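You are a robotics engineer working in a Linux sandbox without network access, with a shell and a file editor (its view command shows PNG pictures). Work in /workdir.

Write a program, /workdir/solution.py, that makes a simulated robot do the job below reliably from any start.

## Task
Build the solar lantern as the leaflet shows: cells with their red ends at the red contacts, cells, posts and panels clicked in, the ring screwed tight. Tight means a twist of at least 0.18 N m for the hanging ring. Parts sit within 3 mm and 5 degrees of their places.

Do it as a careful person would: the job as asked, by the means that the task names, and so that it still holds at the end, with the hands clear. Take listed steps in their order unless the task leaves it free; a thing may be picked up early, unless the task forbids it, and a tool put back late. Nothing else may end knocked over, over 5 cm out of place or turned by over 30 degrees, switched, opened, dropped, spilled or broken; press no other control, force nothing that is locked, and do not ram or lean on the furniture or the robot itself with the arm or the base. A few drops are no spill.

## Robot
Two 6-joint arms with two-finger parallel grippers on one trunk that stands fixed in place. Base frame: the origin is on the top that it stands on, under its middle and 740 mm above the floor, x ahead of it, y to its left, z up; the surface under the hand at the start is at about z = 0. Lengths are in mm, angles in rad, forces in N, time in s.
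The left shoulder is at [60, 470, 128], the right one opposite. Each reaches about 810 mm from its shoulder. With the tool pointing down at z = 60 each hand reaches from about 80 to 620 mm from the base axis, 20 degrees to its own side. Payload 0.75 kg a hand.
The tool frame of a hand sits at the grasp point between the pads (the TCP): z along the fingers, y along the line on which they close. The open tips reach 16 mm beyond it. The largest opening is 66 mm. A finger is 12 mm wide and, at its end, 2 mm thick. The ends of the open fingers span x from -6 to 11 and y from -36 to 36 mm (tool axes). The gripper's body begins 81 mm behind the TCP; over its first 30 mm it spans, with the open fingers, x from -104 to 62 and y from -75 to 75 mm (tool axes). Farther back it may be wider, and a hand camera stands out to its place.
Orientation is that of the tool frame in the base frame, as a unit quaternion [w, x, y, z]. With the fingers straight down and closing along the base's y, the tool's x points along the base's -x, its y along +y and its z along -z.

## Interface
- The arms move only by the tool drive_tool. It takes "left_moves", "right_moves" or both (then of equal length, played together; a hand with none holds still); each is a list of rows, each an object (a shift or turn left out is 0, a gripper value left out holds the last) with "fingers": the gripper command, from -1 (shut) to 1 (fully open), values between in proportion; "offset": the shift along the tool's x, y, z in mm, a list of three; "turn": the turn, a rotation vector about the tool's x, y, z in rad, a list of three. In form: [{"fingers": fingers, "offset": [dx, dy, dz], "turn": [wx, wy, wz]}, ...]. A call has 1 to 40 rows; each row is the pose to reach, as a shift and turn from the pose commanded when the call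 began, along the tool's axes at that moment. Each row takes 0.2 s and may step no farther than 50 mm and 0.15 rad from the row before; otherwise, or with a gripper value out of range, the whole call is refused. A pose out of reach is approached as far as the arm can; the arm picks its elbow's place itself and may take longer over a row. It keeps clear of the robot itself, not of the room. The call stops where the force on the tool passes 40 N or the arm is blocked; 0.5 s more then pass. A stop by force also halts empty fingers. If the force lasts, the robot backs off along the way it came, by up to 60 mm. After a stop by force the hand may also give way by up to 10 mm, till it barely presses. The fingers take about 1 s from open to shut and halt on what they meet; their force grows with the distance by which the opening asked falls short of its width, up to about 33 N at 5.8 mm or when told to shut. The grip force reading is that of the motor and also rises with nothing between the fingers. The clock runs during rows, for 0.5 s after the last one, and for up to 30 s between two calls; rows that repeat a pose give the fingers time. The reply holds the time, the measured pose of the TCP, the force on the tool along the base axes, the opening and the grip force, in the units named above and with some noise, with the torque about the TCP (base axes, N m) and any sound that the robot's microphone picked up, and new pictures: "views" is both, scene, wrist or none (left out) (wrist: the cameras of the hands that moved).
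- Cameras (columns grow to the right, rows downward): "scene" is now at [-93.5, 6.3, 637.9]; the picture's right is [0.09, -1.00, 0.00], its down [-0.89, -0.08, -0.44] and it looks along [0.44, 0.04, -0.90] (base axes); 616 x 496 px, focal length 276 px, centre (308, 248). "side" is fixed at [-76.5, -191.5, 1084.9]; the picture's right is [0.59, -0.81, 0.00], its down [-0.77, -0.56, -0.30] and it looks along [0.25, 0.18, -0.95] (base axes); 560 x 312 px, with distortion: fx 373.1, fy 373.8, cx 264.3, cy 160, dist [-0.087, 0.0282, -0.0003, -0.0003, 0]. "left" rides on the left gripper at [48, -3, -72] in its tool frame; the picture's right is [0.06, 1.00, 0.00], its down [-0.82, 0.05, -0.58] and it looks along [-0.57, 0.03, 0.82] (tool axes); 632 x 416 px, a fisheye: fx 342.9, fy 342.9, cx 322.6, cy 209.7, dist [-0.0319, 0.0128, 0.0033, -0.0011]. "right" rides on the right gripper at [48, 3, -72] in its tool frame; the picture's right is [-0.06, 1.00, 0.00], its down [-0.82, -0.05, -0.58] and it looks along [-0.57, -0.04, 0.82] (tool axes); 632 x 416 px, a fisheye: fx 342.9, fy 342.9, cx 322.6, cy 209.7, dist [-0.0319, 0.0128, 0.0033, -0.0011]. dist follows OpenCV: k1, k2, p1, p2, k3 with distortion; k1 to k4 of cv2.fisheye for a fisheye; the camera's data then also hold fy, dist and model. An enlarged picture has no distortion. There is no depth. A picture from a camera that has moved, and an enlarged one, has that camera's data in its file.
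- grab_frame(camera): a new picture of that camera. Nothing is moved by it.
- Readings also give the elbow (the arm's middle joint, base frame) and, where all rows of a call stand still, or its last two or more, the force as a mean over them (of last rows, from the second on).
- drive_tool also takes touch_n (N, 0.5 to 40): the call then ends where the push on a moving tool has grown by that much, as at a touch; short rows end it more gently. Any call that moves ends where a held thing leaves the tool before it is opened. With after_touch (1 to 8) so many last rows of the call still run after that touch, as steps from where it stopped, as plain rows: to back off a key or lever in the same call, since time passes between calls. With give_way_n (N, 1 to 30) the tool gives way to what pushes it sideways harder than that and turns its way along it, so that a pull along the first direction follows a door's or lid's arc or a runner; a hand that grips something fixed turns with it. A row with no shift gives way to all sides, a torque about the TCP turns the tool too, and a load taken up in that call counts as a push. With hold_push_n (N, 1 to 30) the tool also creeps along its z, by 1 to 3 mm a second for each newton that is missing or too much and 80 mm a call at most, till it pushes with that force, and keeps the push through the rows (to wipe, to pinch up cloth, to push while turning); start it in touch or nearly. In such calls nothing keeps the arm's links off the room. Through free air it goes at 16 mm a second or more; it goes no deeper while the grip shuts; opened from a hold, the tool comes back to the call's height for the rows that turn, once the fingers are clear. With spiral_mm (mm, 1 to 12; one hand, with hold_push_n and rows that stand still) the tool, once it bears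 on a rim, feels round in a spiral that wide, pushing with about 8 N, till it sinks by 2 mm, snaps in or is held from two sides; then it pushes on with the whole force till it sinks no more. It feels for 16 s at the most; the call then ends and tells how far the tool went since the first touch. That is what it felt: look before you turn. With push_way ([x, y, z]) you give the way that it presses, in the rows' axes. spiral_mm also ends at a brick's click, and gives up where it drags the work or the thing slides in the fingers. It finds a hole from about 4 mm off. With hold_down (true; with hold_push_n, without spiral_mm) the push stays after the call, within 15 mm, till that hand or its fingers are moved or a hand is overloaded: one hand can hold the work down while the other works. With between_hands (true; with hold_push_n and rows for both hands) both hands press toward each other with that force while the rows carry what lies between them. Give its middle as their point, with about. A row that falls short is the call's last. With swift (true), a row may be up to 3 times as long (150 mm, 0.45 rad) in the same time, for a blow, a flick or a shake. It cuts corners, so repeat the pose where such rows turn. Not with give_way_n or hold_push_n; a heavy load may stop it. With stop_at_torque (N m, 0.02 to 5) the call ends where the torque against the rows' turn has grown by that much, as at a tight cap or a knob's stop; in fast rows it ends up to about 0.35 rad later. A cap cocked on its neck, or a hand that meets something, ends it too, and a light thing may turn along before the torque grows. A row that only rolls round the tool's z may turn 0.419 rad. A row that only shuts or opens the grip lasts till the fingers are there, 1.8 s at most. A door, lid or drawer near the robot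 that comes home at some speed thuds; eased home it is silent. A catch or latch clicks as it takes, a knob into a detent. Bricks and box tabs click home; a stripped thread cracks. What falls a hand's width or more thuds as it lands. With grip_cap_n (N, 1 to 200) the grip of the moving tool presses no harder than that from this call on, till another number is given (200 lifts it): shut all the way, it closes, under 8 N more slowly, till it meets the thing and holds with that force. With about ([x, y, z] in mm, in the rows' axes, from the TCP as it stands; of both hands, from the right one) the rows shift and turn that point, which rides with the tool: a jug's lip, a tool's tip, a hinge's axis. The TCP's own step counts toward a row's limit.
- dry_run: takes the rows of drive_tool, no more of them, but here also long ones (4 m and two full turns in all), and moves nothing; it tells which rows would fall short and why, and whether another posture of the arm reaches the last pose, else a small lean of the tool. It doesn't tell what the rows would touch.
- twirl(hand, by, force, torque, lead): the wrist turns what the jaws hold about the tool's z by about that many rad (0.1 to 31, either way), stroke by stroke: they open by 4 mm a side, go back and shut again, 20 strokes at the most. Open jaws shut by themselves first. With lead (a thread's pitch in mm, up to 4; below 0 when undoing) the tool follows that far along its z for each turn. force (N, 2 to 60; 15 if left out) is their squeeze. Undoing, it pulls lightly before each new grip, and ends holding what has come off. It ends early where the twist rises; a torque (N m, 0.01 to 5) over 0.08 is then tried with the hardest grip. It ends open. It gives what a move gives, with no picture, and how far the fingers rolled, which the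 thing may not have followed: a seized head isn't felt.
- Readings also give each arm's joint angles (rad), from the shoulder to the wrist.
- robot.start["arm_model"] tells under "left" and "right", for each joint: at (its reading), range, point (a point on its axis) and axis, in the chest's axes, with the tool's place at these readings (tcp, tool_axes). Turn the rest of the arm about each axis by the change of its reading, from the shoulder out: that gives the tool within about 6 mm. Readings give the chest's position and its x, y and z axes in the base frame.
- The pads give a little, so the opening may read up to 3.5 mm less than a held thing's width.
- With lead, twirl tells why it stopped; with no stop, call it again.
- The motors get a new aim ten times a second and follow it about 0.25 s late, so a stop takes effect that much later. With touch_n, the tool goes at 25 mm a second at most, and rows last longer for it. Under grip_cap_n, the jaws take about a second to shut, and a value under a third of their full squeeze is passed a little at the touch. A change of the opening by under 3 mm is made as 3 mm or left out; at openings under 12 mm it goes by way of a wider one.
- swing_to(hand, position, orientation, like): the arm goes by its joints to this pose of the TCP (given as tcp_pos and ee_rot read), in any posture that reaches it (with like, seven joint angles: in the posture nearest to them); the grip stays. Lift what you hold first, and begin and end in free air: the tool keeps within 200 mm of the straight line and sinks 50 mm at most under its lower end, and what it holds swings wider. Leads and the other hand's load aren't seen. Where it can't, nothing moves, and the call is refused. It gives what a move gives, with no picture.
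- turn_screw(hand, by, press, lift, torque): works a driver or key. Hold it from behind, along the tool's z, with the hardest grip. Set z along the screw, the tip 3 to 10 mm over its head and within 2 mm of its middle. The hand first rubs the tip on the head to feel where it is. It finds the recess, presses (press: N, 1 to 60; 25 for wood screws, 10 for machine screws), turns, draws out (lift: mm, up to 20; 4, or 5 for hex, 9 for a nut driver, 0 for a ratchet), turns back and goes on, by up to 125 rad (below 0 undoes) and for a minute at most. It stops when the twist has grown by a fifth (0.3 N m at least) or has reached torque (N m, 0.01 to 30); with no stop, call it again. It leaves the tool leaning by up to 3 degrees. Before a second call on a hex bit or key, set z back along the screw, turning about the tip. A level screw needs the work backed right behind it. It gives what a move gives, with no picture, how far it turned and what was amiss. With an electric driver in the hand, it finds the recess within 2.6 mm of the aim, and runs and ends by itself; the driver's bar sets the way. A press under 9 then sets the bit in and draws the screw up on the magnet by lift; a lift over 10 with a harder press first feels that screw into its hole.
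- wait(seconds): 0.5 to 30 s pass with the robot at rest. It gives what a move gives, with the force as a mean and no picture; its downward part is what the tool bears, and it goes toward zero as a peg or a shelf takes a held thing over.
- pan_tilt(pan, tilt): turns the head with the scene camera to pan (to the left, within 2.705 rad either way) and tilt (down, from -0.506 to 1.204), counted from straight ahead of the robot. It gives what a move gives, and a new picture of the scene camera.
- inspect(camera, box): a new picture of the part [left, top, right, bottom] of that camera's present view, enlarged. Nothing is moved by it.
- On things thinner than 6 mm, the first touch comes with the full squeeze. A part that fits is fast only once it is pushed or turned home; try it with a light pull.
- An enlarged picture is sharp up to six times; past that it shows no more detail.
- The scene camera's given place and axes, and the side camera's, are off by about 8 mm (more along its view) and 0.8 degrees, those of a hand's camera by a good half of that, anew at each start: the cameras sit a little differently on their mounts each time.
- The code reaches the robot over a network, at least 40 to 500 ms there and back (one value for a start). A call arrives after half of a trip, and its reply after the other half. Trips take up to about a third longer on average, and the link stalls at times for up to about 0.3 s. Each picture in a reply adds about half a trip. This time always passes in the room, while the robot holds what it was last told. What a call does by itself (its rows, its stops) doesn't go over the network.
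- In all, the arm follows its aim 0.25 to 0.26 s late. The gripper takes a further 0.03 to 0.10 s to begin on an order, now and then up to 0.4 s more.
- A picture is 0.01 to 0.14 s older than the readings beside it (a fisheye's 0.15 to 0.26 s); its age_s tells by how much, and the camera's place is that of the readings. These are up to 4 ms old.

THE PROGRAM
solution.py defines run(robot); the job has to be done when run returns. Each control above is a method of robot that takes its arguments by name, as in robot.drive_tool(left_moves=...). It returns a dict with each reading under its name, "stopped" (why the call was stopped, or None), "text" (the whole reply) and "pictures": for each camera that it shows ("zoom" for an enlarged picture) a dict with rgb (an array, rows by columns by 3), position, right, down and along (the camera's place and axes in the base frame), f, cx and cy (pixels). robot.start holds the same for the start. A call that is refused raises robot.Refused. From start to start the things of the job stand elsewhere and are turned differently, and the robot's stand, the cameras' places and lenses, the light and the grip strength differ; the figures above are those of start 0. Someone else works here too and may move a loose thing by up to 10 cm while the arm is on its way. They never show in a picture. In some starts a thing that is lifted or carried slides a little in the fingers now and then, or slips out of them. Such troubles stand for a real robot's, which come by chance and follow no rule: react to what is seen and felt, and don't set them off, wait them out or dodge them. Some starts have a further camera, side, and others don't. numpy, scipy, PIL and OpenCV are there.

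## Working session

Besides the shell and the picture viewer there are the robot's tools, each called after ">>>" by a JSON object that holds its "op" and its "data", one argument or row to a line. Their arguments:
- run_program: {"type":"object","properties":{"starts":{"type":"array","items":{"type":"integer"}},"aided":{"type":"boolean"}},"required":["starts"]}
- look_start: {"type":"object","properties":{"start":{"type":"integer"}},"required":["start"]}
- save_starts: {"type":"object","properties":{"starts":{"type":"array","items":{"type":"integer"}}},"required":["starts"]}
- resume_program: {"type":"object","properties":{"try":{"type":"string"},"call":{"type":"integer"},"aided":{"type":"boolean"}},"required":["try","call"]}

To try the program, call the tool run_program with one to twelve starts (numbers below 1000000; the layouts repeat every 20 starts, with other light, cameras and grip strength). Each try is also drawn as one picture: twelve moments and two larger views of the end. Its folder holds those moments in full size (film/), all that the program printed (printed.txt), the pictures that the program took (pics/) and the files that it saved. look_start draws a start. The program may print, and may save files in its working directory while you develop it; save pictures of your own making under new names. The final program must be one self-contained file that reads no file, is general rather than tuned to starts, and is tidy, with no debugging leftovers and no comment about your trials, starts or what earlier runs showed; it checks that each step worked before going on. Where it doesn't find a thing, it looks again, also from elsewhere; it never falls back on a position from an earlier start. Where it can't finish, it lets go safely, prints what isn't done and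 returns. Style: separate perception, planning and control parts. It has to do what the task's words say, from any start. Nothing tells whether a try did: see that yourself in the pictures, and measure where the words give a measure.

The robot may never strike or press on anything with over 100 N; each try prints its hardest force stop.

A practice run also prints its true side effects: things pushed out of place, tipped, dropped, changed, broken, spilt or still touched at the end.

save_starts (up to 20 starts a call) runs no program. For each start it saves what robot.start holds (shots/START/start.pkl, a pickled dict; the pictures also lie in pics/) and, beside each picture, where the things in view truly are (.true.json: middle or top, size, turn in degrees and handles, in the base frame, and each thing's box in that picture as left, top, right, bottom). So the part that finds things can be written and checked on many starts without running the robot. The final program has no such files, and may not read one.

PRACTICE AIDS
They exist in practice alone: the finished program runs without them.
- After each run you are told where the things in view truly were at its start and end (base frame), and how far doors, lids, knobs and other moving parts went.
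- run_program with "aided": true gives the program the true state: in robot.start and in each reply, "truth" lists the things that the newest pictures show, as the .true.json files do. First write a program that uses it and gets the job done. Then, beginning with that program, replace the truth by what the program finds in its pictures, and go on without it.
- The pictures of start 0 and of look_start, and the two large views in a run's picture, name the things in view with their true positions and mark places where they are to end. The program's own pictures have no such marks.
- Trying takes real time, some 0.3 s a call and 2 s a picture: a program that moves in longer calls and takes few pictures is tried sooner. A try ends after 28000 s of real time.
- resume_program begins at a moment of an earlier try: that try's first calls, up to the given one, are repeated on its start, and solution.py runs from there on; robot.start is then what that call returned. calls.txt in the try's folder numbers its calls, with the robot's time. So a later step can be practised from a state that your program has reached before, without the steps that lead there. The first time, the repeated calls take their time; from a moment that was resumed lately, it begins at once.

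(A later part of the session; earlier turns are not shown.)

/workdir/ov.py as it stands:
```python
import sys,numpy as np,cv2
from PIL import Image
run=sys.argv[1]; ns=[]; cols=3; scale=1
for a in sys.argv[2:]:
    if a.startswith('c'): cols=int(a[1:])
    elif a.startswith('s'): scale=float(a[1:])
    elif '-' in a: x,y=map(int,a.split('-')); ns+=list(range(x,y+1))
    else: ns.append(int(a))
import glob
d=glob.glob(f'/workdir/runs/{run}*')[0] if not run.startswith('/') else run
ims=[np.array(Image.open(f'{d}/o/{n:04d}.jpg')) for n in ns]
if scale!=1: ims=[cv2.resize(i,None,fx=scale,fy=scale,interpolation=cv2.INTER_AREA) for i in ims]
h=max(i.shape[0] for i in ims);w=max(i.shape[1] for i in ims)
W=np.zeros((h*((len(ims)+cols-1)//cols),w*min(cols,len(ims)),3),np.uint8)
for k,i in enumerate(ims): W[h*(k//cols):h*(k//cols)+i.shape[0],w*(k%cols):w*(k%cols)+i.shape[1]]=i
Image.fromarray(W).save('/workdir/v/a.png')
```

View /workdir/runs/011_start3/film.png

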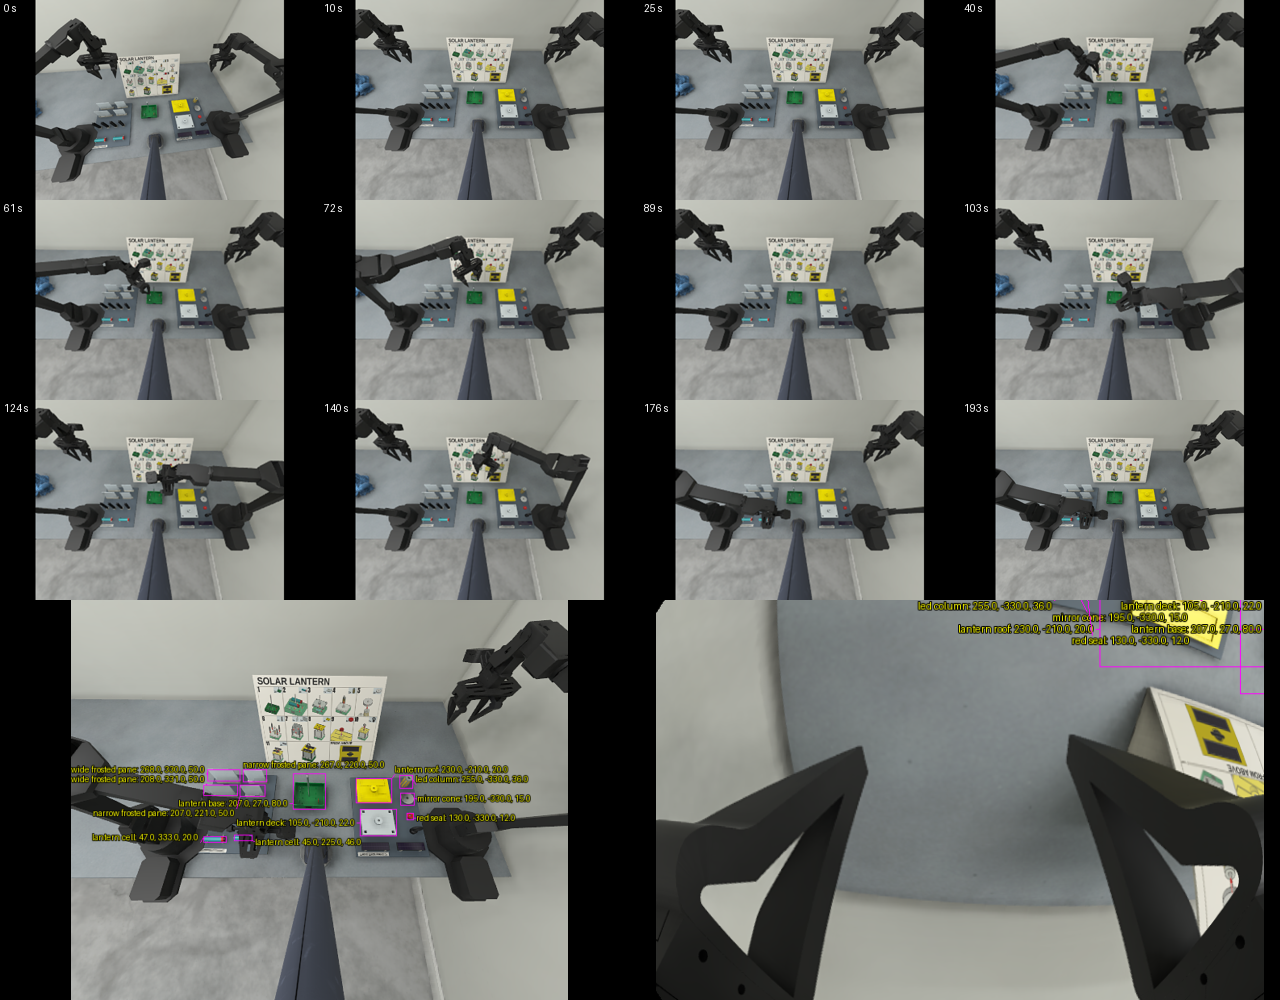

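```bash
cd /workdir && python3 ov.py 011_start3 54 55 56
```

```text
(no output)
```

View /workdir/v/a.png

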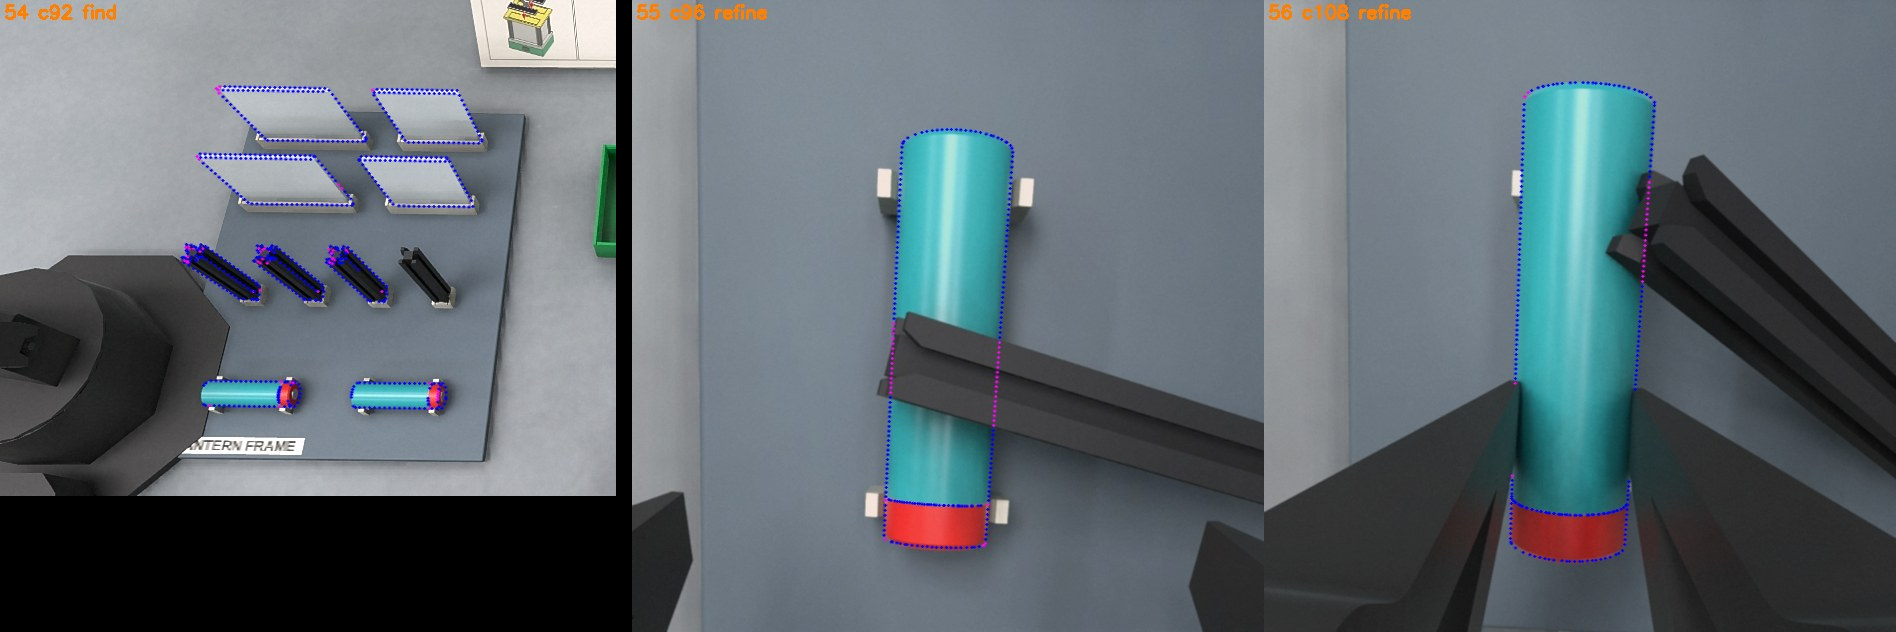

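```bash
cd /workdir && ls && wc -l src/*.py *.py
```

```text
base0.py
build.py
dev.py
ds
mont.py
old
ov.py
pics
runs
shots
solution.py
src
start0
t_cal.py
t_dim.py
t_find.py
t_finger.py
t_grip.py
t_leaf.py
t_mod.py
t_plan.py
t_tip.py
t_why.py
v
x_cal.py
x_job.py
x_tiles.py
z_dev.py
   218 src/a_geom.py
   205 src/b_kit.py
   329 src/c_track.py
   223 src/d_find.py
   254 src/e_kin.py
   161 src/f_arm.py
   117 src/g_bench.py
    84 src/h_job.py
    65 base0.py
    11 build.py
    71 dev.py
    11 mont.py
    16 ov.py
  1722 solution.py
    12 t_cal.py
    36 t_dim.py
    23 t_find.py
    39 t_finger.py
    10 t_grip.py
    20 t_leaf.py
    31 t_mod.py
    20 t_plan.py
    13 t_tip.py
    20 t_why.py
    21 x_cal.py
    27 x_job.py
    14 x_tiles.py
    98 z_dev.py
  3871 total
```

```bash
cd /workdir && cat src/a_geom.py src/b_kit.py
```

```text
import copy
from dataclasses import dataclass

import cv2
import numpy as np
from scipy.optimize import least_squares
from scipy.spatial.transform import Rotation

# ---------------------------------------------------------------- geometry


def rot(vector):
    return cv2.Rodrigues(np.array(vector, float))[0]


def rot_x(degrees):
    return rot([np.radians(degrees), 0, 0])


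def rot_y(degrees):
    return rot([0, np.radians(degrees), 0])


def rot_z(degrees):
    return rot([0, 0, np.radians(degrees)])


def rotvec(matrix):
    return Rotation.from_matrix(matrix).as_rotvec()


def from_axes(x, y, z):
    """The rotation nearest to three rounded axes."""
    u, _, v = np.linalg.svd(np.array([x, y, z], float).T)
    return u @ v


def unit(v):
    v = np.asarray(v, float)
    return v / (np.linalg.norm(v, axis=-1, keepdims=True) + 1e-12)


def wrap(degrees, period=360.0):
    return (degrees + period / 2) % period - period / 2


class Pose:
    """A rigid placement: a @ b chains two of them, a(points) maps points."""

    def __init__(self, p=(0, 0, 0), R=None):
        self.p = np.array(p, float)
        self.R = np.eye(3) if R is None else np.array(R, float)

    def __matmul__(self, other):
        return Pose(self.R @ other.p + self.p, self.R @ other.R)

    def __call__(self, points):
        return np.asarray(points, float) @ self.R.T + self.p

    def inv(self):
        return Pose(-self.R.T @ self.p, self.R.T)

    def shifted(self, shift):
        return Pose(self.p + shift, self.R)

    def raised(self, height):
        return self.shifted([0, 0, height])

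    def nudged(self, twist):
        return self @ Pose(twist[:3], rot(twist[3:]))

    def twist_to(self, other):
        step = self.inv() @ other
        return np.r_[step.p, rotvec(step.R)]

    def toward(self, other, share):
        return self.nudged(self.twist_to(other) * share)

    @property
    def yaw(self):
        return np.degrees(np.arctan2(self.R[1, 0], self.R[0, 0]))

    @property
    def lean(self):
        return np.degrees(np.arccos(np.clip(self.R[2, 2], -1, 1)))


def flat(x, y, z=0.0, yaw=0.0):
    return Pose([x, y, z], rot_z(yaw))


def gap(a, b):
    """Distance in mm and angle in degrees between two poses."""
    twist = a.twist_to(b)
    return np.linalg.norm(twist[:3]), np.degrees(np.linalg.norm(twist[3:]))


class Solid:
    """A convex solid lofted between two outlines with equally many corners."""

    def __init__(self, lower, upper, paint, smooth=False, rims=(True, True), seen=True):
        n = len(lower)
        self.vertices = np.vstack([lower, upper]).astype(float)
        self.paint = paint
        lower, upper = self.vertices[:n], self.vertices[n:]
        nxt = np.roll(np.arange(n), -1)
        caps = [np.cross(ring - ring[0], ring[nxt] - ring[0]).sum(0) for ring in (lower, upper)]
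        normals = unit(np.vstack([np.cross(upper[nxt] - lower, upper - lower[nxt])] + caps))
        anchors = np.vstack([lower, lower[:1], upper[:1]])
        outward = ((anchors - self.vertices.mean(0)) * normals).sum(1) > 0
        self.normals = np.where(outward[:, None], normals, -normals)
        self.offsets = (self.vertices @ self.normals.T).max(0)
        edges = []
        for i in range(n if seen else 0):
            edges.append((i, i + n, i, (i - 1) % n, smooth))
            if rims[0]:
                edges.append((i, nxt[i], i, n, False))
            if rims[1]:
                edges.append((i + n, nxt[i] + n, i, n + 1, False))
        self.edges = np.array(edges, int).reshape(-1, 5)

    def skin(self):
        """Points along all edges, 3 mm apart at most."""
        lower, upper = np.split(self.vertices, 2)
        starts = np.vstack([lower, lower, upper])
        ends = np.vstack([upper, np.roll(lower, 1, 0), np.roll(upper, 1, 0)])
        return np.vstack([np.linspace(a, b, int(np.linalg.norm(b - a) / 3) + 2) for a, b in zip(starts, ends)])


def oblong(xs, ys, z):
    (x0, x1), (y0, y1) = sorted(xs), sorted(ys)
    return np.array([[x0, y0, z], [x1, y0, z], [x1, y1, z], [x0, y1, z]], float)


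def circle(radius, z, corners=32):
    a = np.arange(corners) * 2 * np.pi / corners
    return np.c_[radius * np.cos(a), radius * np.sin(a), np.full(corners, float(z))]


def block(xs, ys, zs, paint, at=Pose(), **options):
    return Solid(at(oblong(xs, ys, zs[0])), at(oblong(xs, ys, zs[1])), paint, **options)


def drum(radius, zs, paint, top_radius=None, at=Pose(), corners=32, **options):
    upper = circle(radius if top_radius is None else top_radius, zs[1], corners)
    return Solid(at(circle(radius, zs[0], corners)), at(upper), paint, smooth=True, **options)


def both(half):
    return -half, half


class Shape:
    """The solids of one rigid thing, packed into arrays."""

    def __init__(self, solids):
        self.solids = solids
        first_vertex = np.cumsum([0] + [len(s.vertices) for s in solids])
        self.first_face = np.cumsum([0] + [len(s.normals) for s in solids])[:-1]
        self.vertices = np.vstack([s.vertices for s in solids])
        self.normals = np.vstack([s.normals for s in solids])
        self.offsets = np.concatenate([s.offsets for s in solids])
        self.edges = np.vstack([s.edges + [v, v, f, f, 0]
                                for s, v, f in zip(solids, first_vertex, self.first_face)])
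        self.centre = (self.vertices.min(0) + self.vertices.max(0)) / 2
        self.radius = np.linalg.norm(self.vertices - self.centre, axis=1).max()
        dots = np.vstack([s.skin() for s in solids])
        self.skin = dots[np.unique(np.round(dots / 2.5), axis=0, return_index=True)[1]]

    def cast(self, origin, rays):
        """Distance, surface normal and solid of the first hit of each ray."""
        count = len(rays)
        depth, normal, which = np.full(count, np.inf), np.zeros((count, 3)), np.zeros(count, int)
        to_centre = self.centre - origin
        near = np.flatnonzero(np.linalg.norm(np.cross(rays, to_centre), axis=1) < self.radius)
        if len(near):
            slope = (self.normals @ rays[near].T).astype(np.float32)
            slope[np.abs(slope) < 1e-9] = 1e-9
            reach = (self.offsets - self.normals @ origin).astype(np.float32)[:, None] / slope
            entering = np.where(slope < 0, reach, -np.inf)
            enter = np.maximum.reduceat(entering, self.first_face)
            leave = np.minimum.reduceat(np.where(slope > 0, reach, np.inf), self.first_face)
            enter = np.where((enter < leave) & (enter > 0), enter, np.inf)
            depth[near], which[near] = enter.min(0), enter.argmin(0)
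            normal[near] = self.normals[(entering == enter.min(0)).argmax(0)]
        return depth, normal, which

    def clearance(self, points):
        """A lower bound of each point's distance from the shape; negative inside."""
        beyond = self.normals @ points.T - self.offsets[:, None]
        return np.maximum.reduceat(beyond, self.first_face).min(0)


class Body:
    """A frame in a tree of frames, with or without a shape."""

    def __init__(self, shape=None, local=None, parent=None):
        self.shape, self.parent = shape, parent
        self.local = local or Pose()

    @property
    def pose(self):
        return self.local if self.parent is None else self.parent.pose @ self.local

    @property
    def centre(self):
        return self.pose(self.shape.centre)

    def place(self, pose):
        self.local = pose if self.parent is None else self.parent.pose.inv() @ pose

    def attach(self, parent):
        pose = self.pose
        self.parent = parent
        self.place(pose)

    def chain(self):
        return [self] + (self.parent.chain() if self.parent else [])


# ---------------------------------------------------------------- the kit's parts and the gripper

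# Red, green, blue of a face turned up, and how freely its look may vary.
PAINTS = {
    "table": (112, 120, 126, 1.6), "room": (140, 140, 135, 2.5), "slate": (85, 97, 108, 1.0),
    "green": (60, 152, 82, 1.3), "white": (208, 213, 212, 1.0), "hole": (75, 78, 78, 1.4),
    "yellow": (220, 208, 25, 1.2), "ochre": (130, 120, 15, 1.4), "gold": (205, 170, 40, 1.2),
    "red": (205, 50, 48, 1.2), "teal": (55, 165, 170, 1.2), "black": (42, 42, 41, 1.0),
    "frost": (250, 255, 255, 1.2), "grey": (150, 158, 156, 1.2), "paper": (225, 222, 210, 1.2),
    "mirror": (175, 175, 172, 1.3), "steel": (150, 155, 152, 2.0), "thread": (205, 203, 203, 1.6),
    "rust": (170, 75, 50, 1.8), "solar": (62, 55, 72, 1.6), "groove": (22, 22, 22, 1.0),
    "casing": (62, 60, 58, 1.0),
}
SIDES = (-1, 1)
ROD_TOP = 160.0
FINGERTIP = np.array([2.0, 0.0, 16.0])
PINCH = Pose([2.0, 0.0, 10.0])
WIDEST = 66.0


def taper(lower, upper, paint, **options):
    return Solid(oblong(*lower), oblong(*upper), paint, **options)


def spot(radius, z, paint):
    return drum(radius, (z, z + 0.05), paint, corners=20, rims=(False, True))


def base_shape():
    solids = [block(both(56), both(46), (0, 5), "green"),
              drum(3, (3, 145), "steel", corners=16, rims=(False, False)),
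              drum(3, (145, ROD_TOP - 1.2), "thread", corners=16, rims=(False, False)),
              drum(3, (ROD_TOP - 1.2, ROD_TOP), "thread", 2, corners=16, rims=(False, True)),
              block(both(11), (-48, -46), (9, 19), "black", seen=False)]
    for s in SIDES:
        end, side = (s * 56, s * 52.9), (s * 46, s * 42.9)
        solids += [block(end, both(46), (0, 25.7), "green"), block(both(56), side, (0, 25.7), "green"),
                   taper((end, both(46), 25.7), ((s * 56, s * 53.9), both(46), 27.1), "green"),
                   taper((both(56), side, 25.7), (both(56), (s * 46, s * 43.9), 27.1), "green")]
        for y in (-21, 21):
            xs, ys = (s * 33.2, s * 34.8), (y - 7, y + 7)
            solids += [block(xs, ys, (5, 18), "rust" if s > 0 else "green"),
                       taper((xs, ys, 18), ((s * 33.75, xs[1]), ys, 19.2), "red" if s > 0 else "frost")]
            solids += [block((s * 23, s * 25), (y + t * 9.5, y + t * 12.5), (5, 17), "green") for t in SIDES]
    return Shape(solids)


def cell_shape():
    lying = Pose(R=rot_y(90))
    return Shape([drum(9, (-32.5, 24.3), "teal", at=lying), drum(9, (24.3, 31.3), "red", at=lying)])


def deck_shape():
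    sockets = [block(both(4.4), both(4.4), (16, 16.05), "hole", at=flat(s * 46, t * 36), rims=(False, True))
               for s in SIDES for t in SIDES]
    return Shape([block(both(56), both(46), (4, 16), "white"), drum(13, (16, 28), "white"), spot(3.7, 28, "hole"),
                  block(both(52), both(42), (0, 4), "white", seen=False)] + sockets)


def column_shape():
    strips = [block((10, 12.6), both(2.2), (7.5, 49), "gold", at=flat(0, 0, 0, a)) for a in range(0, 360, 45)]
    return Shape([drum(12, (0, 56), "grey"), spot(3.9, 56, "hole")] + strips)


def cone_shape():
    return Shape([drum(23, (0, 13.9), "slate", rims=(False, False)),
                  drum(23, (13.9, 14), "mirror", rims=(False, True)), spot(3.7, 14, "black")])


def post_shape():
    solids = [block(both(3), both(3), (8, 93), "groove"), block(both(4), both(4), (0, 8), "black")]
    for s in SIDES:
        for t in SIDES:
            rib = (s * 1.9, s * 6), (t * 1.9, t * 6)
            solids += [block(*rib, (8, 90), "black"),
                       taper((*rib, 90), ((s * 3.55, s * 6), (t * 3.55, t * 6), 93), "black")]
    return Shape(solids)


def pane_shape(width):
    return Shape([block(both(width / 2), both(1.5), (0, 83), "frost")])


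def roof_shape():
    solids = [block(both(60), both(50), (5.5, 10.6), "yellow"), drum(13, (10.6, 23), "yellow"), spot(3.7, 23, "ochre")]
    for s in SIDES:
        rims = [(both(47.5), (s * y, s * (y + 2))) for y in (15.5, 44.5)]
        rims += [((t * 45.5, t * 47.5), (s * 17.5, s * 44.5)) for t in SIDES]
        solids += [block(*rim, (10.6, 12.6), "yellow", seen=False) for rim in rims]
    return Shape(solids)


def seal_shape():
    return Shape([drum(11, (0, 8), "red"), spot(4, 8, "hole")])


def ring_shape():
    section = circle(4, 0, 12) + [14.9, 0, 0]
    turns = [section @ rot_y(a).T + [0, 0, 31.3] for a in np.linspace(0, 360, 19)]
    hoop = [Solid(a, b, "black", smooth=True, rims=(False, False)) for a, b in zip(turns, turns[1:])]
    return Shape(hoop + [drum(11, (0, 14), "black")])


def panel_shape():
    return Shape([block(both(45), both(13), (0, 5), "solar")])


def leaflet_shape():
    return Shape([block((0, 3), both(218), (0, 298), "paper", at=Pose(R=rot_y(37)))])


def foot_shape():
    return Shape([drum(110, (0, 11), "casing", corners=8, at=flat(0, 0, 0, 22.5)),
                  drum(68, (11, 80), "casing", corners=16), drum(58, (80, 160), "casing", corners=12),
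                  block((-190, -70), both(55), (0, 70), "casing")])


def mast_shape():
    return Shape([drum(48, (0, 12), "grey", corners=12), block(both(20), both(20), (0, 640), "casing", at=Pose(R=rot_y(-13)))])


def finger_shape(side):
    def section(back, xs):
        return oblong(xs, (side * 0.07 * back, side * (1.3 + 0.38 * back)), FINGERTIP[2] - back)

    tip, middle, knuckle = section(0, (-3.1, 7.0)), section(34, (-13, 14.8)), section(60, (-27, 31))
    return Shape([Solid(tip, middle, "black", rims=(True, False)), Solid(middle, knuckle, "black", seen=False),
                  block((-27, 31), (side * 4, side * 26), (-44, -77), "black", seen=False)])


def palm_shape():
    boxes = [(both(22), both(75), (-77, -110)), (both(30), both(30), (-110, -215)),
             ((-50, -107), both(22), (-103, -152)), ((-22, -50), both(12), (-112, -135))]
    return Shape([block(*box, "black", seen=False) for box in boxes])


def lens_shape():
    return Shape([block(both(9), both(9), (-17, 0), "black", seen=False)])


def hand_down(yaw, tilt=0.0):
    """Fingers down, the camera on the side named by yaw, the wrist leaning that way by tilt."""
    return rot_z(yaw) @ rot_y(tilt) @ rot_x(180)


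def grip(x, z, yaw=0.0, tilt=0.0):
    """The tool's pose in a part's frame: fingertips at height z, and x along yaw from its middle."""
    R = hand_down(yaw, tilt)
    return Pose(rot_z(yaw) @ [x, 0, z] - R @ FINGERTIP, R)


def turns(step):
    return [rot_z(a) for a in np.arange(0, 360, step)]


def leaning(x, z, tilts, yaws=(0,)):
    """Grips x off a part's middle, on either side, with the wrist leaning outward and the lowest fingertip corner at z."""
    return [grip(s * x, z + 5 * np.sin(np.radians(tilt)), yaw, s * tilt)
            for yaw in yaws for tilt in tilts for s in (SIDES if x or tilt else (1,))]


@dataclass(eq=False)
class Kind:
    name: str
    shape: Shape
    key: str            # the paint by which it is spotted
    period: float       # it looks the same after a turn by so many degrees; 0 if it is round
    rest: float         # height of its frame as it waits on a tray
    width: float = 0.0  # across the grip
    grips: tuple = ()
    alike: tuple = ()   # turns in its own frame that make no difference to the build
    entry: float = 0.0  # height over its seat at which it first meets the lantern
    marks: tuple = ()   # the kinds of part by which its seat is sighted
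    click: bool = False


LEAFLET = Kind("leaflet", leaflet_shape(), "paper", 180, 0)
BASE = Kind("base", base_shape(), "green", 360, 0, 6, leaning(0, 143, (0, 20), range(0, 360, 30)), turns(360))
CELL = Kind("cell", cell_shape(), "teal", 360, 20, 18, leaning(10, -4.5, [23], (0, 180)),
            [rot_x(a) for a in (0, -4, 4)], 14, [BASE], click=True)
DECK = Kind("deck", deck_shape(), "white", 180, 8, 26, [grip(-2, 19.5, yaw, 21) for yaw in range(0, 360, 30)],
            turns(180), ROD_TOP - 23, [BASE])
COLUMN = Kind("LED column", column_shape(), "gold", 45, 8, 25, leaning(0, 36, (0, 12)), turns(45), ROD_TOP - 51, [BASE, DECK])
CONE = Kind("mirror cone", cone_shape(), "mirror", 0, 8, 46, leaning(0, 5, (0, 12)), turns(30), ROD_TOP - 107, [BASE, DECK, COLUMN])
POST = Kind("post", post_shape(), "black", 90, 9, 12, leaning(0, 73, (0, 12)), turns(90), 8, [DECK], click=True)
WIDE_PANE = Kind("wide pane", pane_shape(85), "frost", 180, 8, 3, leaning(12, 69, (0, 15)), turns(180), 85, [DECK, POST])
NARROW_PANE = Kind("narrow pane", pane_shape(65), "frost", 180, 8, 3, leaning(0, 66, (0, 15)) + leaning(0, 52, (0, 15)),
                   turns(180), 85, [DECK, POST])
ROOF = Kind("roof", roof_shape(), "yellow", 180, 8, 26, leaning(0, 14, (0, 12), range(0, 180, 30)), turns(180),
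            ROD_TOP - 118.5, [BASE, DECK, POST])
SEAL = Kind("seal", seal_shape(), "red", 0, 8, 22, leaning(0, 2, (0, 15)), turns(30), ROD_TOP - 141.5, [BASE, ROOF])
RING = Kind("ring", ring_shape(), "black", 180, 8, 8, leaning(0, 40, (0, 20)), turns(180), ROD_TOP - 149.5, [BASE, ROOF, SEAL])
PANEL = Kind("solar panel", panel_shape(), "solar", 180, 16, 26, leaning(30, 2.6, (0, 10, 20)) + leaning(38, 2.6, (0, 10)),
             turns(180), 2, [ROOF], click=True)

# The leaflet's steps: each part and its seat in the base's frame.
STEPS = ([(CELL, flat(0, y, 14)) for y in (21, -21)]
         + [(DECK, flat(0, 0, 23)), (COLUMN, flat(0, 0, 51)), (CONE, flat(0, 0, 107))]
         + [(POST, flat(s * 46, t * 36, 31)) for s in (1, -1) for t in (1, -1)]
         + [(WIDE_PANE, flat(0, t * 36, 39)) for t in (1, -1)]
         + [(NARROW_PANE, flat(s * 46, 0, 39, 90)) for s in (1, -1)]
         + [(ROOF, flat(0, 0, 118.5)), (SEAL, flat(0, 0, 141.5)), (RING, flat(0, 0, 149.5))]
         + [(PANEL, flat(0, y, 129.1)) for y in (31, -31)])
```

```bash
cd /workdir && cat src/c_track.py
```

```text
# ---------------------------------------------------------------- perception: fitting shapes to pictures

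OPPONENT = np.array([[1 / 3, 1 / 3, 1 / 3], [1.3, -1.3, 0], [-0.65, -0.65, 1.3]]).T
SLIDE = 26


def tone(rgb):
    """Log brightness and two log colour ratios."""
    return np.log(np.maximum(rgb, 0) + 25.0) @ OPPONENT


class View:
    """A picture and the frame of the camera that took it."""

    def __init__(self, picture, camera):
        self.camera = camera
        self.rgb = np.asarray(picture["rgb"], np.float32)
        self.height, self.width = self.rgb.shape[:2]
        self.f = float(picture["f"])
        self.centre = np.array([picture["cx"], picture["cy"]]) - 0.5
        self.dist = np.array(picture["dist"]) if picture.get("model") == "fisheye" else None
        self.smooth = cv2.GaussianBlur(self.rgb, (0, 0), 0.7)
        self.source, self.halved, self.gradients = self, None, {}

    def coarser(self, level):
        """The same view at 1 / 2 ** level of its size."""
        if level == 0:
            return self
        if self.halved is None:
            half = self.halved = copy.copy(self)
            half.smooth = cv2.pyrDown(self.smooth)
            half.height, half.width = half.smooth.shape[:2]
            half.f, half.centre, half.gradients = self.f / 2, self.centre / 2, {}
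        return self.halved.coarser(level - 1)

    def slopes(self, scale):
        """The gradients of the three tones in the picture shrunk by scale, with a blank border."""
        if scale not in self.gradients:
            small = cv2.resize(self.smooth, None, fx=1 / scale, fy=1 / scale, interpolation=cv2.INTER_AREA)
            tones = cv2.GaussianBlur(tone(small).astype(np.float32), (0, 0), 0.8)
            slopes = np.dstack([cv2.Sobel(tones, cv2.CV_32F, *order) / 3 for order in ((1, 0), (0, 1))])
            self.gradients[scale] = np.pad(slopes, ((SLIDE, SLIDE + 2), (SLIDE, SLIDE + 2), (0, 0)))
        return self.gradients[scale]

    def project(self, points):
        return self.project_local(self.camera.pose.inv()(np.atleast_2d(points)))

    def project_local(self, points):
        if self.dist is None:
            return points[:, :2] / np.maximum(points[:, 2:], 1.0) * self.f + self.centre
        off_axis = np.hypot(points[:, 0], points[:, 1]) + 1e-9
        angle = np.arctan2(off_axis, points[:, 2])
        bent = angle * np.polyval(np.r_[self.dist[::-1], 1], np.minimum(angle, 1.4) ** 2)
        return points[:, :2] * (bent / off_axis * self.f)[:, None] + self.centre

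    def rays(self, pixels):
        xy = (np.atleast_2d(pixels) - self.centre) / self.f
        if self.dist is None:
            return unit(np.c_[xy, np.ones(len(xy))]) @ self.camera.pose.R.T
        bent = np.hypot(xy[:, 0], xy[:, 1]) + 1e-9
        angle = bent
        for _ in range(6):
            angle = bent / np.polyval(np.r_[self.dist[::-1], 1], angle ** 2)
        return np.c_[xy * (np.sin(angle) / bent)[:, None], np.cos(angle)] @ self.camera.pose.R.T

    def on_level(self, pixels, z):
        """Where the rays through these pixels meet the level z."""
        rays, eye = self.rays(pixels), self.camera.pose.p
        return eye + rays * ((z - eye[2]) / rays[:, 2:])

    def inside(self, pixels, margin=0):
        return ((pixels >= margin) & (pixels < [self.width - 1 - margin, self.height - 1 - margin])).all(-1)

    def colours(self, pixels):
        grid = np.asarray(pixels, np.float32).reshape(len(pixels), -1, 2)
        return cv2.remap(self.smooth, grid, None, cv2.INTER_LINEAR, borderMode=cv2.BORDER_REPLICATE)


def cast(bodies, eye, rays):
    """What each ray meets first: its distance, expected tone, the tone's spread and the body."""
    depth = np.where(rays[:, 2] < -0.05, eye[2] / np.maximum(-rays[:, 2], 0.05), np.inf)
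    depth[depth > 600 + eye[2]] = np.inf
    paint = np.where(np.isfinite(depth)[:, None], PAINTS["table"], PAINTS["room"]).astype(float)
    upward, met = np.ones(len(rays)), np.full(len(rays), -1)
    for index, body in enumerate(bodies):
        pose = body.pose
        reach, normal, solid = body.shape.cast(pose.inv()(eye), rays @ pose.R)
        first = reach < depth
        if first.any():
            depth[first], met[first] = reach[first], index
            upward[first] = normal[first] @ pose.R[2]
            paint[first] = np.array([PAINTS[s.paint] for s in body.shape.solids])[solid[first]]
    shade = 0.66 + 0.34 * np.maximum(upward, -0.3)
    return depth, tone(paint[:, :3] * shade[:, None]), paint[:, 3], met


class Outline:
    """Points on the edges of one body that a view should show, with the contrast expected there."""

    def __init__(self, view, body, others, spacing=5.0):
        self.view, self.body = view, body
        shape, pose, eye = body.shape, body.pose, view.camera.pose.p
        facing = shape.normals @ pose.inv()(eye) > shape.offsets
        one, two = facing[shape.edges[:, 2]], facing[shape.edges[:, 3]]
        edges = shape.edges[np.where(shape.edges[:, 4], one != two, one | two)]
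        corners = view.project(pose(shape.vertices))
        lengths = np.minimum(np.linalg.norm(corners[edges[:, 0]] - corners[edges[:, 1]], axis=1), 900)
        ends = np.cumsum(np.r_[0, lengths])
        marks = np.arange(spacing / 2, ends[-1], spacing)
        index = np.searchsorted(ends, marks, side="right") - 1
        self.ends, self.share = edges[index, :2], ((marks - ends[index]) / lengths[index])[:, None]
        start, finish = shape.vertices[self.ends[:, 0]], shape.vertices[self.ends[:, 1]]
        self.points = start + (finish - start) * self.share
        self.pixels = view.project(pose(self.points))
        along = unit(view.project(pose(self.points + 0.1 * unit(finish - start))) - self.pixels)
        self.normals = along[:, ::-1] * [1, -1]
        self.keep(view.inside(self.pixels, 4) & (view.camera.pose.inv()(pose(self.points))[:, 2] > 10))

        bodies = [body] + [b for b in others if b is not body]
        sight = pose(self.points) - eye
        self.depth = np.linalg.norm(sight, axis=1)
        self.keep(cast(bodies, eye, unit(sight))[0] > self.depth - 0.7)
        sides = [cast(bodies, eye, view.rays(self.pixels + self.normals * step)) for step in (-1.2, 1.2)]
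        self.tones = np.stack([side[1] for side in sides], 1)
        self.spread = np.stack([side[2] for side in sides], 1)
        self.contrast = self.tones[:, 1] - self.tones[:, 0]
        clear = np.linalg.norm(self.contrast, axis=1) > 0.09
        clear |= (self.spread.max(1) > 1.5) & (sides[0][3] != sides[1][3])
        for depth, _, _, met in sides:
            clear &= (met == 0) | (depth > self.depth - 4)
        self.keep(clear)

    def __len__(self):
        return len(self.points)

    def keep(self, mask):
        for name, value in list(vars(self).items()):
            if isinstance(value, np.ndarray):
                setattr(self, name, value[mask])

    def search(self, reach):
        """Find the likeliest edges of the picture across each point, up to reach pixels away."""
        steps = np.arange(-reach - 3, reach + 4)
        line = self.pixels[:, None] + self.normals[:, None] * steps[:, None]
        along = (self.normals[:, ::-1] * [1, -1])[:, None]
        profile = sum(self.view.colours(line + along * shift) for shift in (-1.5, 0, 1.5)) / 3
        steep = np.linalg.norm((profile[:, 2:] - profile[:, :-2]) @ OPPONENT, axis=2)
        left, middle, right = steep[:, 1:-3], steep[:, 2:-2], steep[:, 3:-1]
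        offsets = steps[3:-3] + 0.5 * (right - left) / np.maximum(2 * middle - left - right, 1e-3)
        tones = tone(profile)
        before, after = tones[:, 1:-5], tones[:, 5:-1]
        change = after - before
        size = np.linalg.norm(change, axis=2)
        wanted = np.linalg.norm(self.contrast, axis=1)[:, None]
        agree = (change * unit(self.contrast)[:, None]).sum(2) / (size + 1e-9)
        unsure = (self.spread.max(1) > 1.5)[:, None] & (wanted < 0.45)
        agree = np.where(unsure, np.maximum(np.abs(agree), 0.7), agree)
        worth = np.clip((agree - 0.3) / 0.55, 0, 1) * np.clip(size / (0.05 + 0.25 * wanted), 0, 1) ** 2
        for side, seen in enumerate((before, after)):
            miss = (seen - self.tones[:, side, None]) / (self.spread[:, side, None, None] * [0.55, 0.65, 0.6])
            worth = worth / (1 + (miss ** 2).sum(2) ** 2 / 4)
        worth *= (middle > left) & (middle >= right) & (middle > 2.5) & self.view.inside(line[:, 3:-3], 2)
        best = np.argsort(-worth, axis=1)[:, :4]
        self.worth = np.take_along_axis(worth, best, 1)
        self.offsets = np.take_along_axis(offsets, best, 1)

    def match(self, sigma):
        """How far each point lies from its edge, and how much that counts."""
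        moved = ((self.view.project(self.body.pose(self.points)) - self.pixels) * self.normals).sum(1)
        miss = self.offsets - moved[:, None]
        weight = self.worth * np.exp(-0.5 * (miss / sigma) ** 2)
        total = weight.sum(1)
        return (weight * miss).sum(1) / (total + 1e-12), total / (total + 0.15)

    def jacobian(self, nodes, normals=None):
        """Pixels across the edge for each twist of each free frame."""
        normals = self.normals if normals is None else normals
        world = self.body.pose(self.points)
        here = self.view.project(world)
        slope = np.stack([((self.view.project(world + 0.05 * axis) - here) * normals).sum(1) / 0.05
                          for axis in np.eye(3)], 1)
        carriers, holders = self.body.chain(), self.view.camera.chain()
        J = np.zeros((len(world), 6 * len(nodes)))
        for i, node in enumerate(nodes):
            sign = (node in carriers) - (node in holders)
            if sign:
                pose = node.pose
                J[:, 6 * i:6 * i + 6] = sign * np.c_[slope @ pose.R, np.cross(world - pose.p, slope) @ pose.R]
        return J

    def noise(self):
        """Pixel error of one point, widened since neighbours err together."""
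        return 2.5 * np.hypot(0.4, 0.1 * self.view.f / self.depth)

    def trust(self):
        """Bold edges count more than faint creases."""
        return np.clip(np.linalg.norm(self.contrast, axis=1) / 0.5, 0.3, 1.3)

    def support(self):
        """The share of the points that lie on a fitting edge."""
        if not len(self):
            return 0.0
        tolerance = np.hypot(1.0, 0.3 * self.view.f / self.depth)[:, None]
        return float(np.average(self.match(tolerance)[1] > 0.5, weights=self.trust()))


def spread(xy=0.0, z=0.0, lean=0.0, yaw=0.0):
    """Standard deviations (mm, degrees) of a frame along and about its own axes."""
    return np.r_[np.ones(2) * xy, z, np.radians(np.r_[np.ones(2) * lean, yaw])] + 1e-5


class Fit:
    """Moves free frames so that the shapes' edges fall on the pictures' edges."""

    def __init__(self, free, others):
        self.nodes = list(free)
        self.others = others
        self.priors = [node.local for node in self.nodes]
        self.stiffness = 1 / np.concatenate([free[node] for node in self.nodes]) ** 2
        self.outlines = []
        self.covariance = np.diag(1 / self.stiffness)

    def state(self):
        return [node.local for node in self.nodes]

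    def restore(self, state):
        for node, local in zip(self.nodes, state):
            node.local = local

    def drift(self):
        return np.concatenate([prior.twist_to(node.local) for prior, node in zip(self.priors, self.nodes)])

    def step(self, rows):
        H, g = np.diag(self.stiffness), -self.stiffness * self.drift()
        for J, miss, weight in rows:
            H += J.T @ (J * weight[:, None])
            g += J.T @ (miss * weight)
        self.covariance = np.linalg.inv(H)
        for node, twist in zip(self.nodes, (self.covariance @ g).reshape(-1, 6)):
            node.local = node.local.nudged(twist)

    def trace(self, sights, spacing):
        outlines = [Outline(view, body, self.others, spacing) for view, bodies in sights for body in bodies]
        return [outline for outline in outlines if len(outline)]

    def refine(self, sights, play=1.0, finest=True):
        """sights pairs each view with the bodies to fit in it; play is how far off they may be, in mm."""
        passes = [play / 2 ** i for i in range(8) if i == 0 or play / 2 ** i > 0.45]
        for error in passes[:None if finest else 3]:
            self.outlines, reaches = [], []
            for view, bodies in sights:
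                for body in bodies:
                    pixels = error * view.f / np.linalg.norm(body.centre - view.camera.pose.p)
                    level = int(np.clip(np.ceil(np.log2(pixels / 6)), 0, 3))
                    for outline in self.trace([(view.coarser(level), [body])], 3.0 if level else 4.5):
                        reaches.append(int(np.clip(1.5 * pixels / 2 ** level + 1, 3, 14)))
                        outline.search(reaches[-1])
                        self.outlines.append(outline)
            jacobians = [outline.jacobian(self.nodes) for outline in self.outlines]
            for share in np.linspace(1, 0, 7):
                rows = []
                for outline, J, reach in zip(self.outlines, jacobians, reaches):
                    sigma = 0.9 * (reach / 1.8) ** share
                    miss, weight = outline.match(sigma)
                    rows.append((J, miss, weight * outline.trust() / (outline.noise() ** 2 + sigma ** 2)))
                self.step(rows)
        return self

    def support(self, body=None, view=None):
        """Share and number of the traced points that the pictures bear out."""
        chosen = [o for o in self.outlines if body in (None, o.body) and view in (None, o.view.source)]
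        found = sum(o.support() * len(o) for o in chosen)
        return found / max(1, sum(map(len, chosen))), found

    def shifts(self, view, bodies, reach, count):
        """Slide the bodies' outline over the picture: its best shifts and their scores."""
        scale = max(1.0, reach / SLIDE)
        outlines = self.trace([(view, bodies)], 2.5 * scale + 2)
        if sum(map(len, outlines)) < 8:
            return outlines, []
        r = int(reach / scale + 1e-6)
        slopes = view.slopes(scale)[SLIDE - r:, SLIDE - r:]
        score = np.zeros((2 * r + 1, 2 * r + 1), np.float32)
        for o in outlines:
            wanted = np.linalg.norm(o.contrast, axis=1)
            filters = (o.normals[:, :, None] * unit(o.contrast)[:, None]).reshape(-1, 6).astype(np.float32)
            for (u, v), mix, size in zip(np.round((o.pixels + 0.5) / scale - 0.5).astype(int), filters, wanted):
                window = slopes[v:v + 2 * r + 1, u:u + 2 * r + 1]
                score += np.clip(window @ mix / (0.04 + 0.35 * size), -0.2, 1) * min(1.0, 0.3 + size)
        score /= sum(map(len, outlines)) + 10
        rows, columns = np.nonzero(score == cv2.dilate(score, np.ones((5, 5), np.uint8)))
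        best = np.argsort(-score[rows, columns])[:count]
        return outlines, [(score[rows[i], columns[i]], (np.array([columns[i], rows[i]]) - r) * scale) for i in best]

    def follow(self, outlines, shift):
        """Move the free frames so that the outlines shift by so many pixels."""
        count = sum(map(len, outlines))
        for _ in range(3):
            rows = []
            for o in outlines:
                miss = o.pixels + shift - o.view.project(o.body.pose(o.points))
                for axis in range(2):
                    J = o.jacobian(self.nodes, np.tile(np.eye(2)[axis], (len(o), 1)))
                    rows.append((J, miss[:, axis], np.full(len(o), 1.0 / count)))
            self.step(rows)

    def acquire(self, view, bodies, reach, variants=(), tries=3, play=5.0):
        """Search widely. Each variant is a frame and a twist to try on it first."""
        start, found = self.state(), []
        for node, twist in [(self.nodes[0], np.zeros(6))] + list(variants):
            self.restore(start)
            node.local = node.local.nudged(twist)
            outlines, peaks = self.shifts(view, bodies, reach, 2)
            found += [(score, shift, outlines, self.state()) for score, shift in peaks]
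        best, priors = (-1, start), self.priors
        for _, shift, outlines, state in sorted(found, key=lambda entry: -entry[0])[:tries]:
            self.restore(state)
            self.priors = state
            self.follow(outlines, shift)
            self.priors = priors
            self.refine([(view, bodies)], play, finest=False)
            share, count = self.support()
            merit = share * np.sqrt(count) * np.exp(-0.01 * (self.stiffness * self.drift() ** 2).sum())
            if merit > best[0]:
                best = merit, self.state()
        self.restore(best[1])
        return self.refine([(view, bodies)])
```

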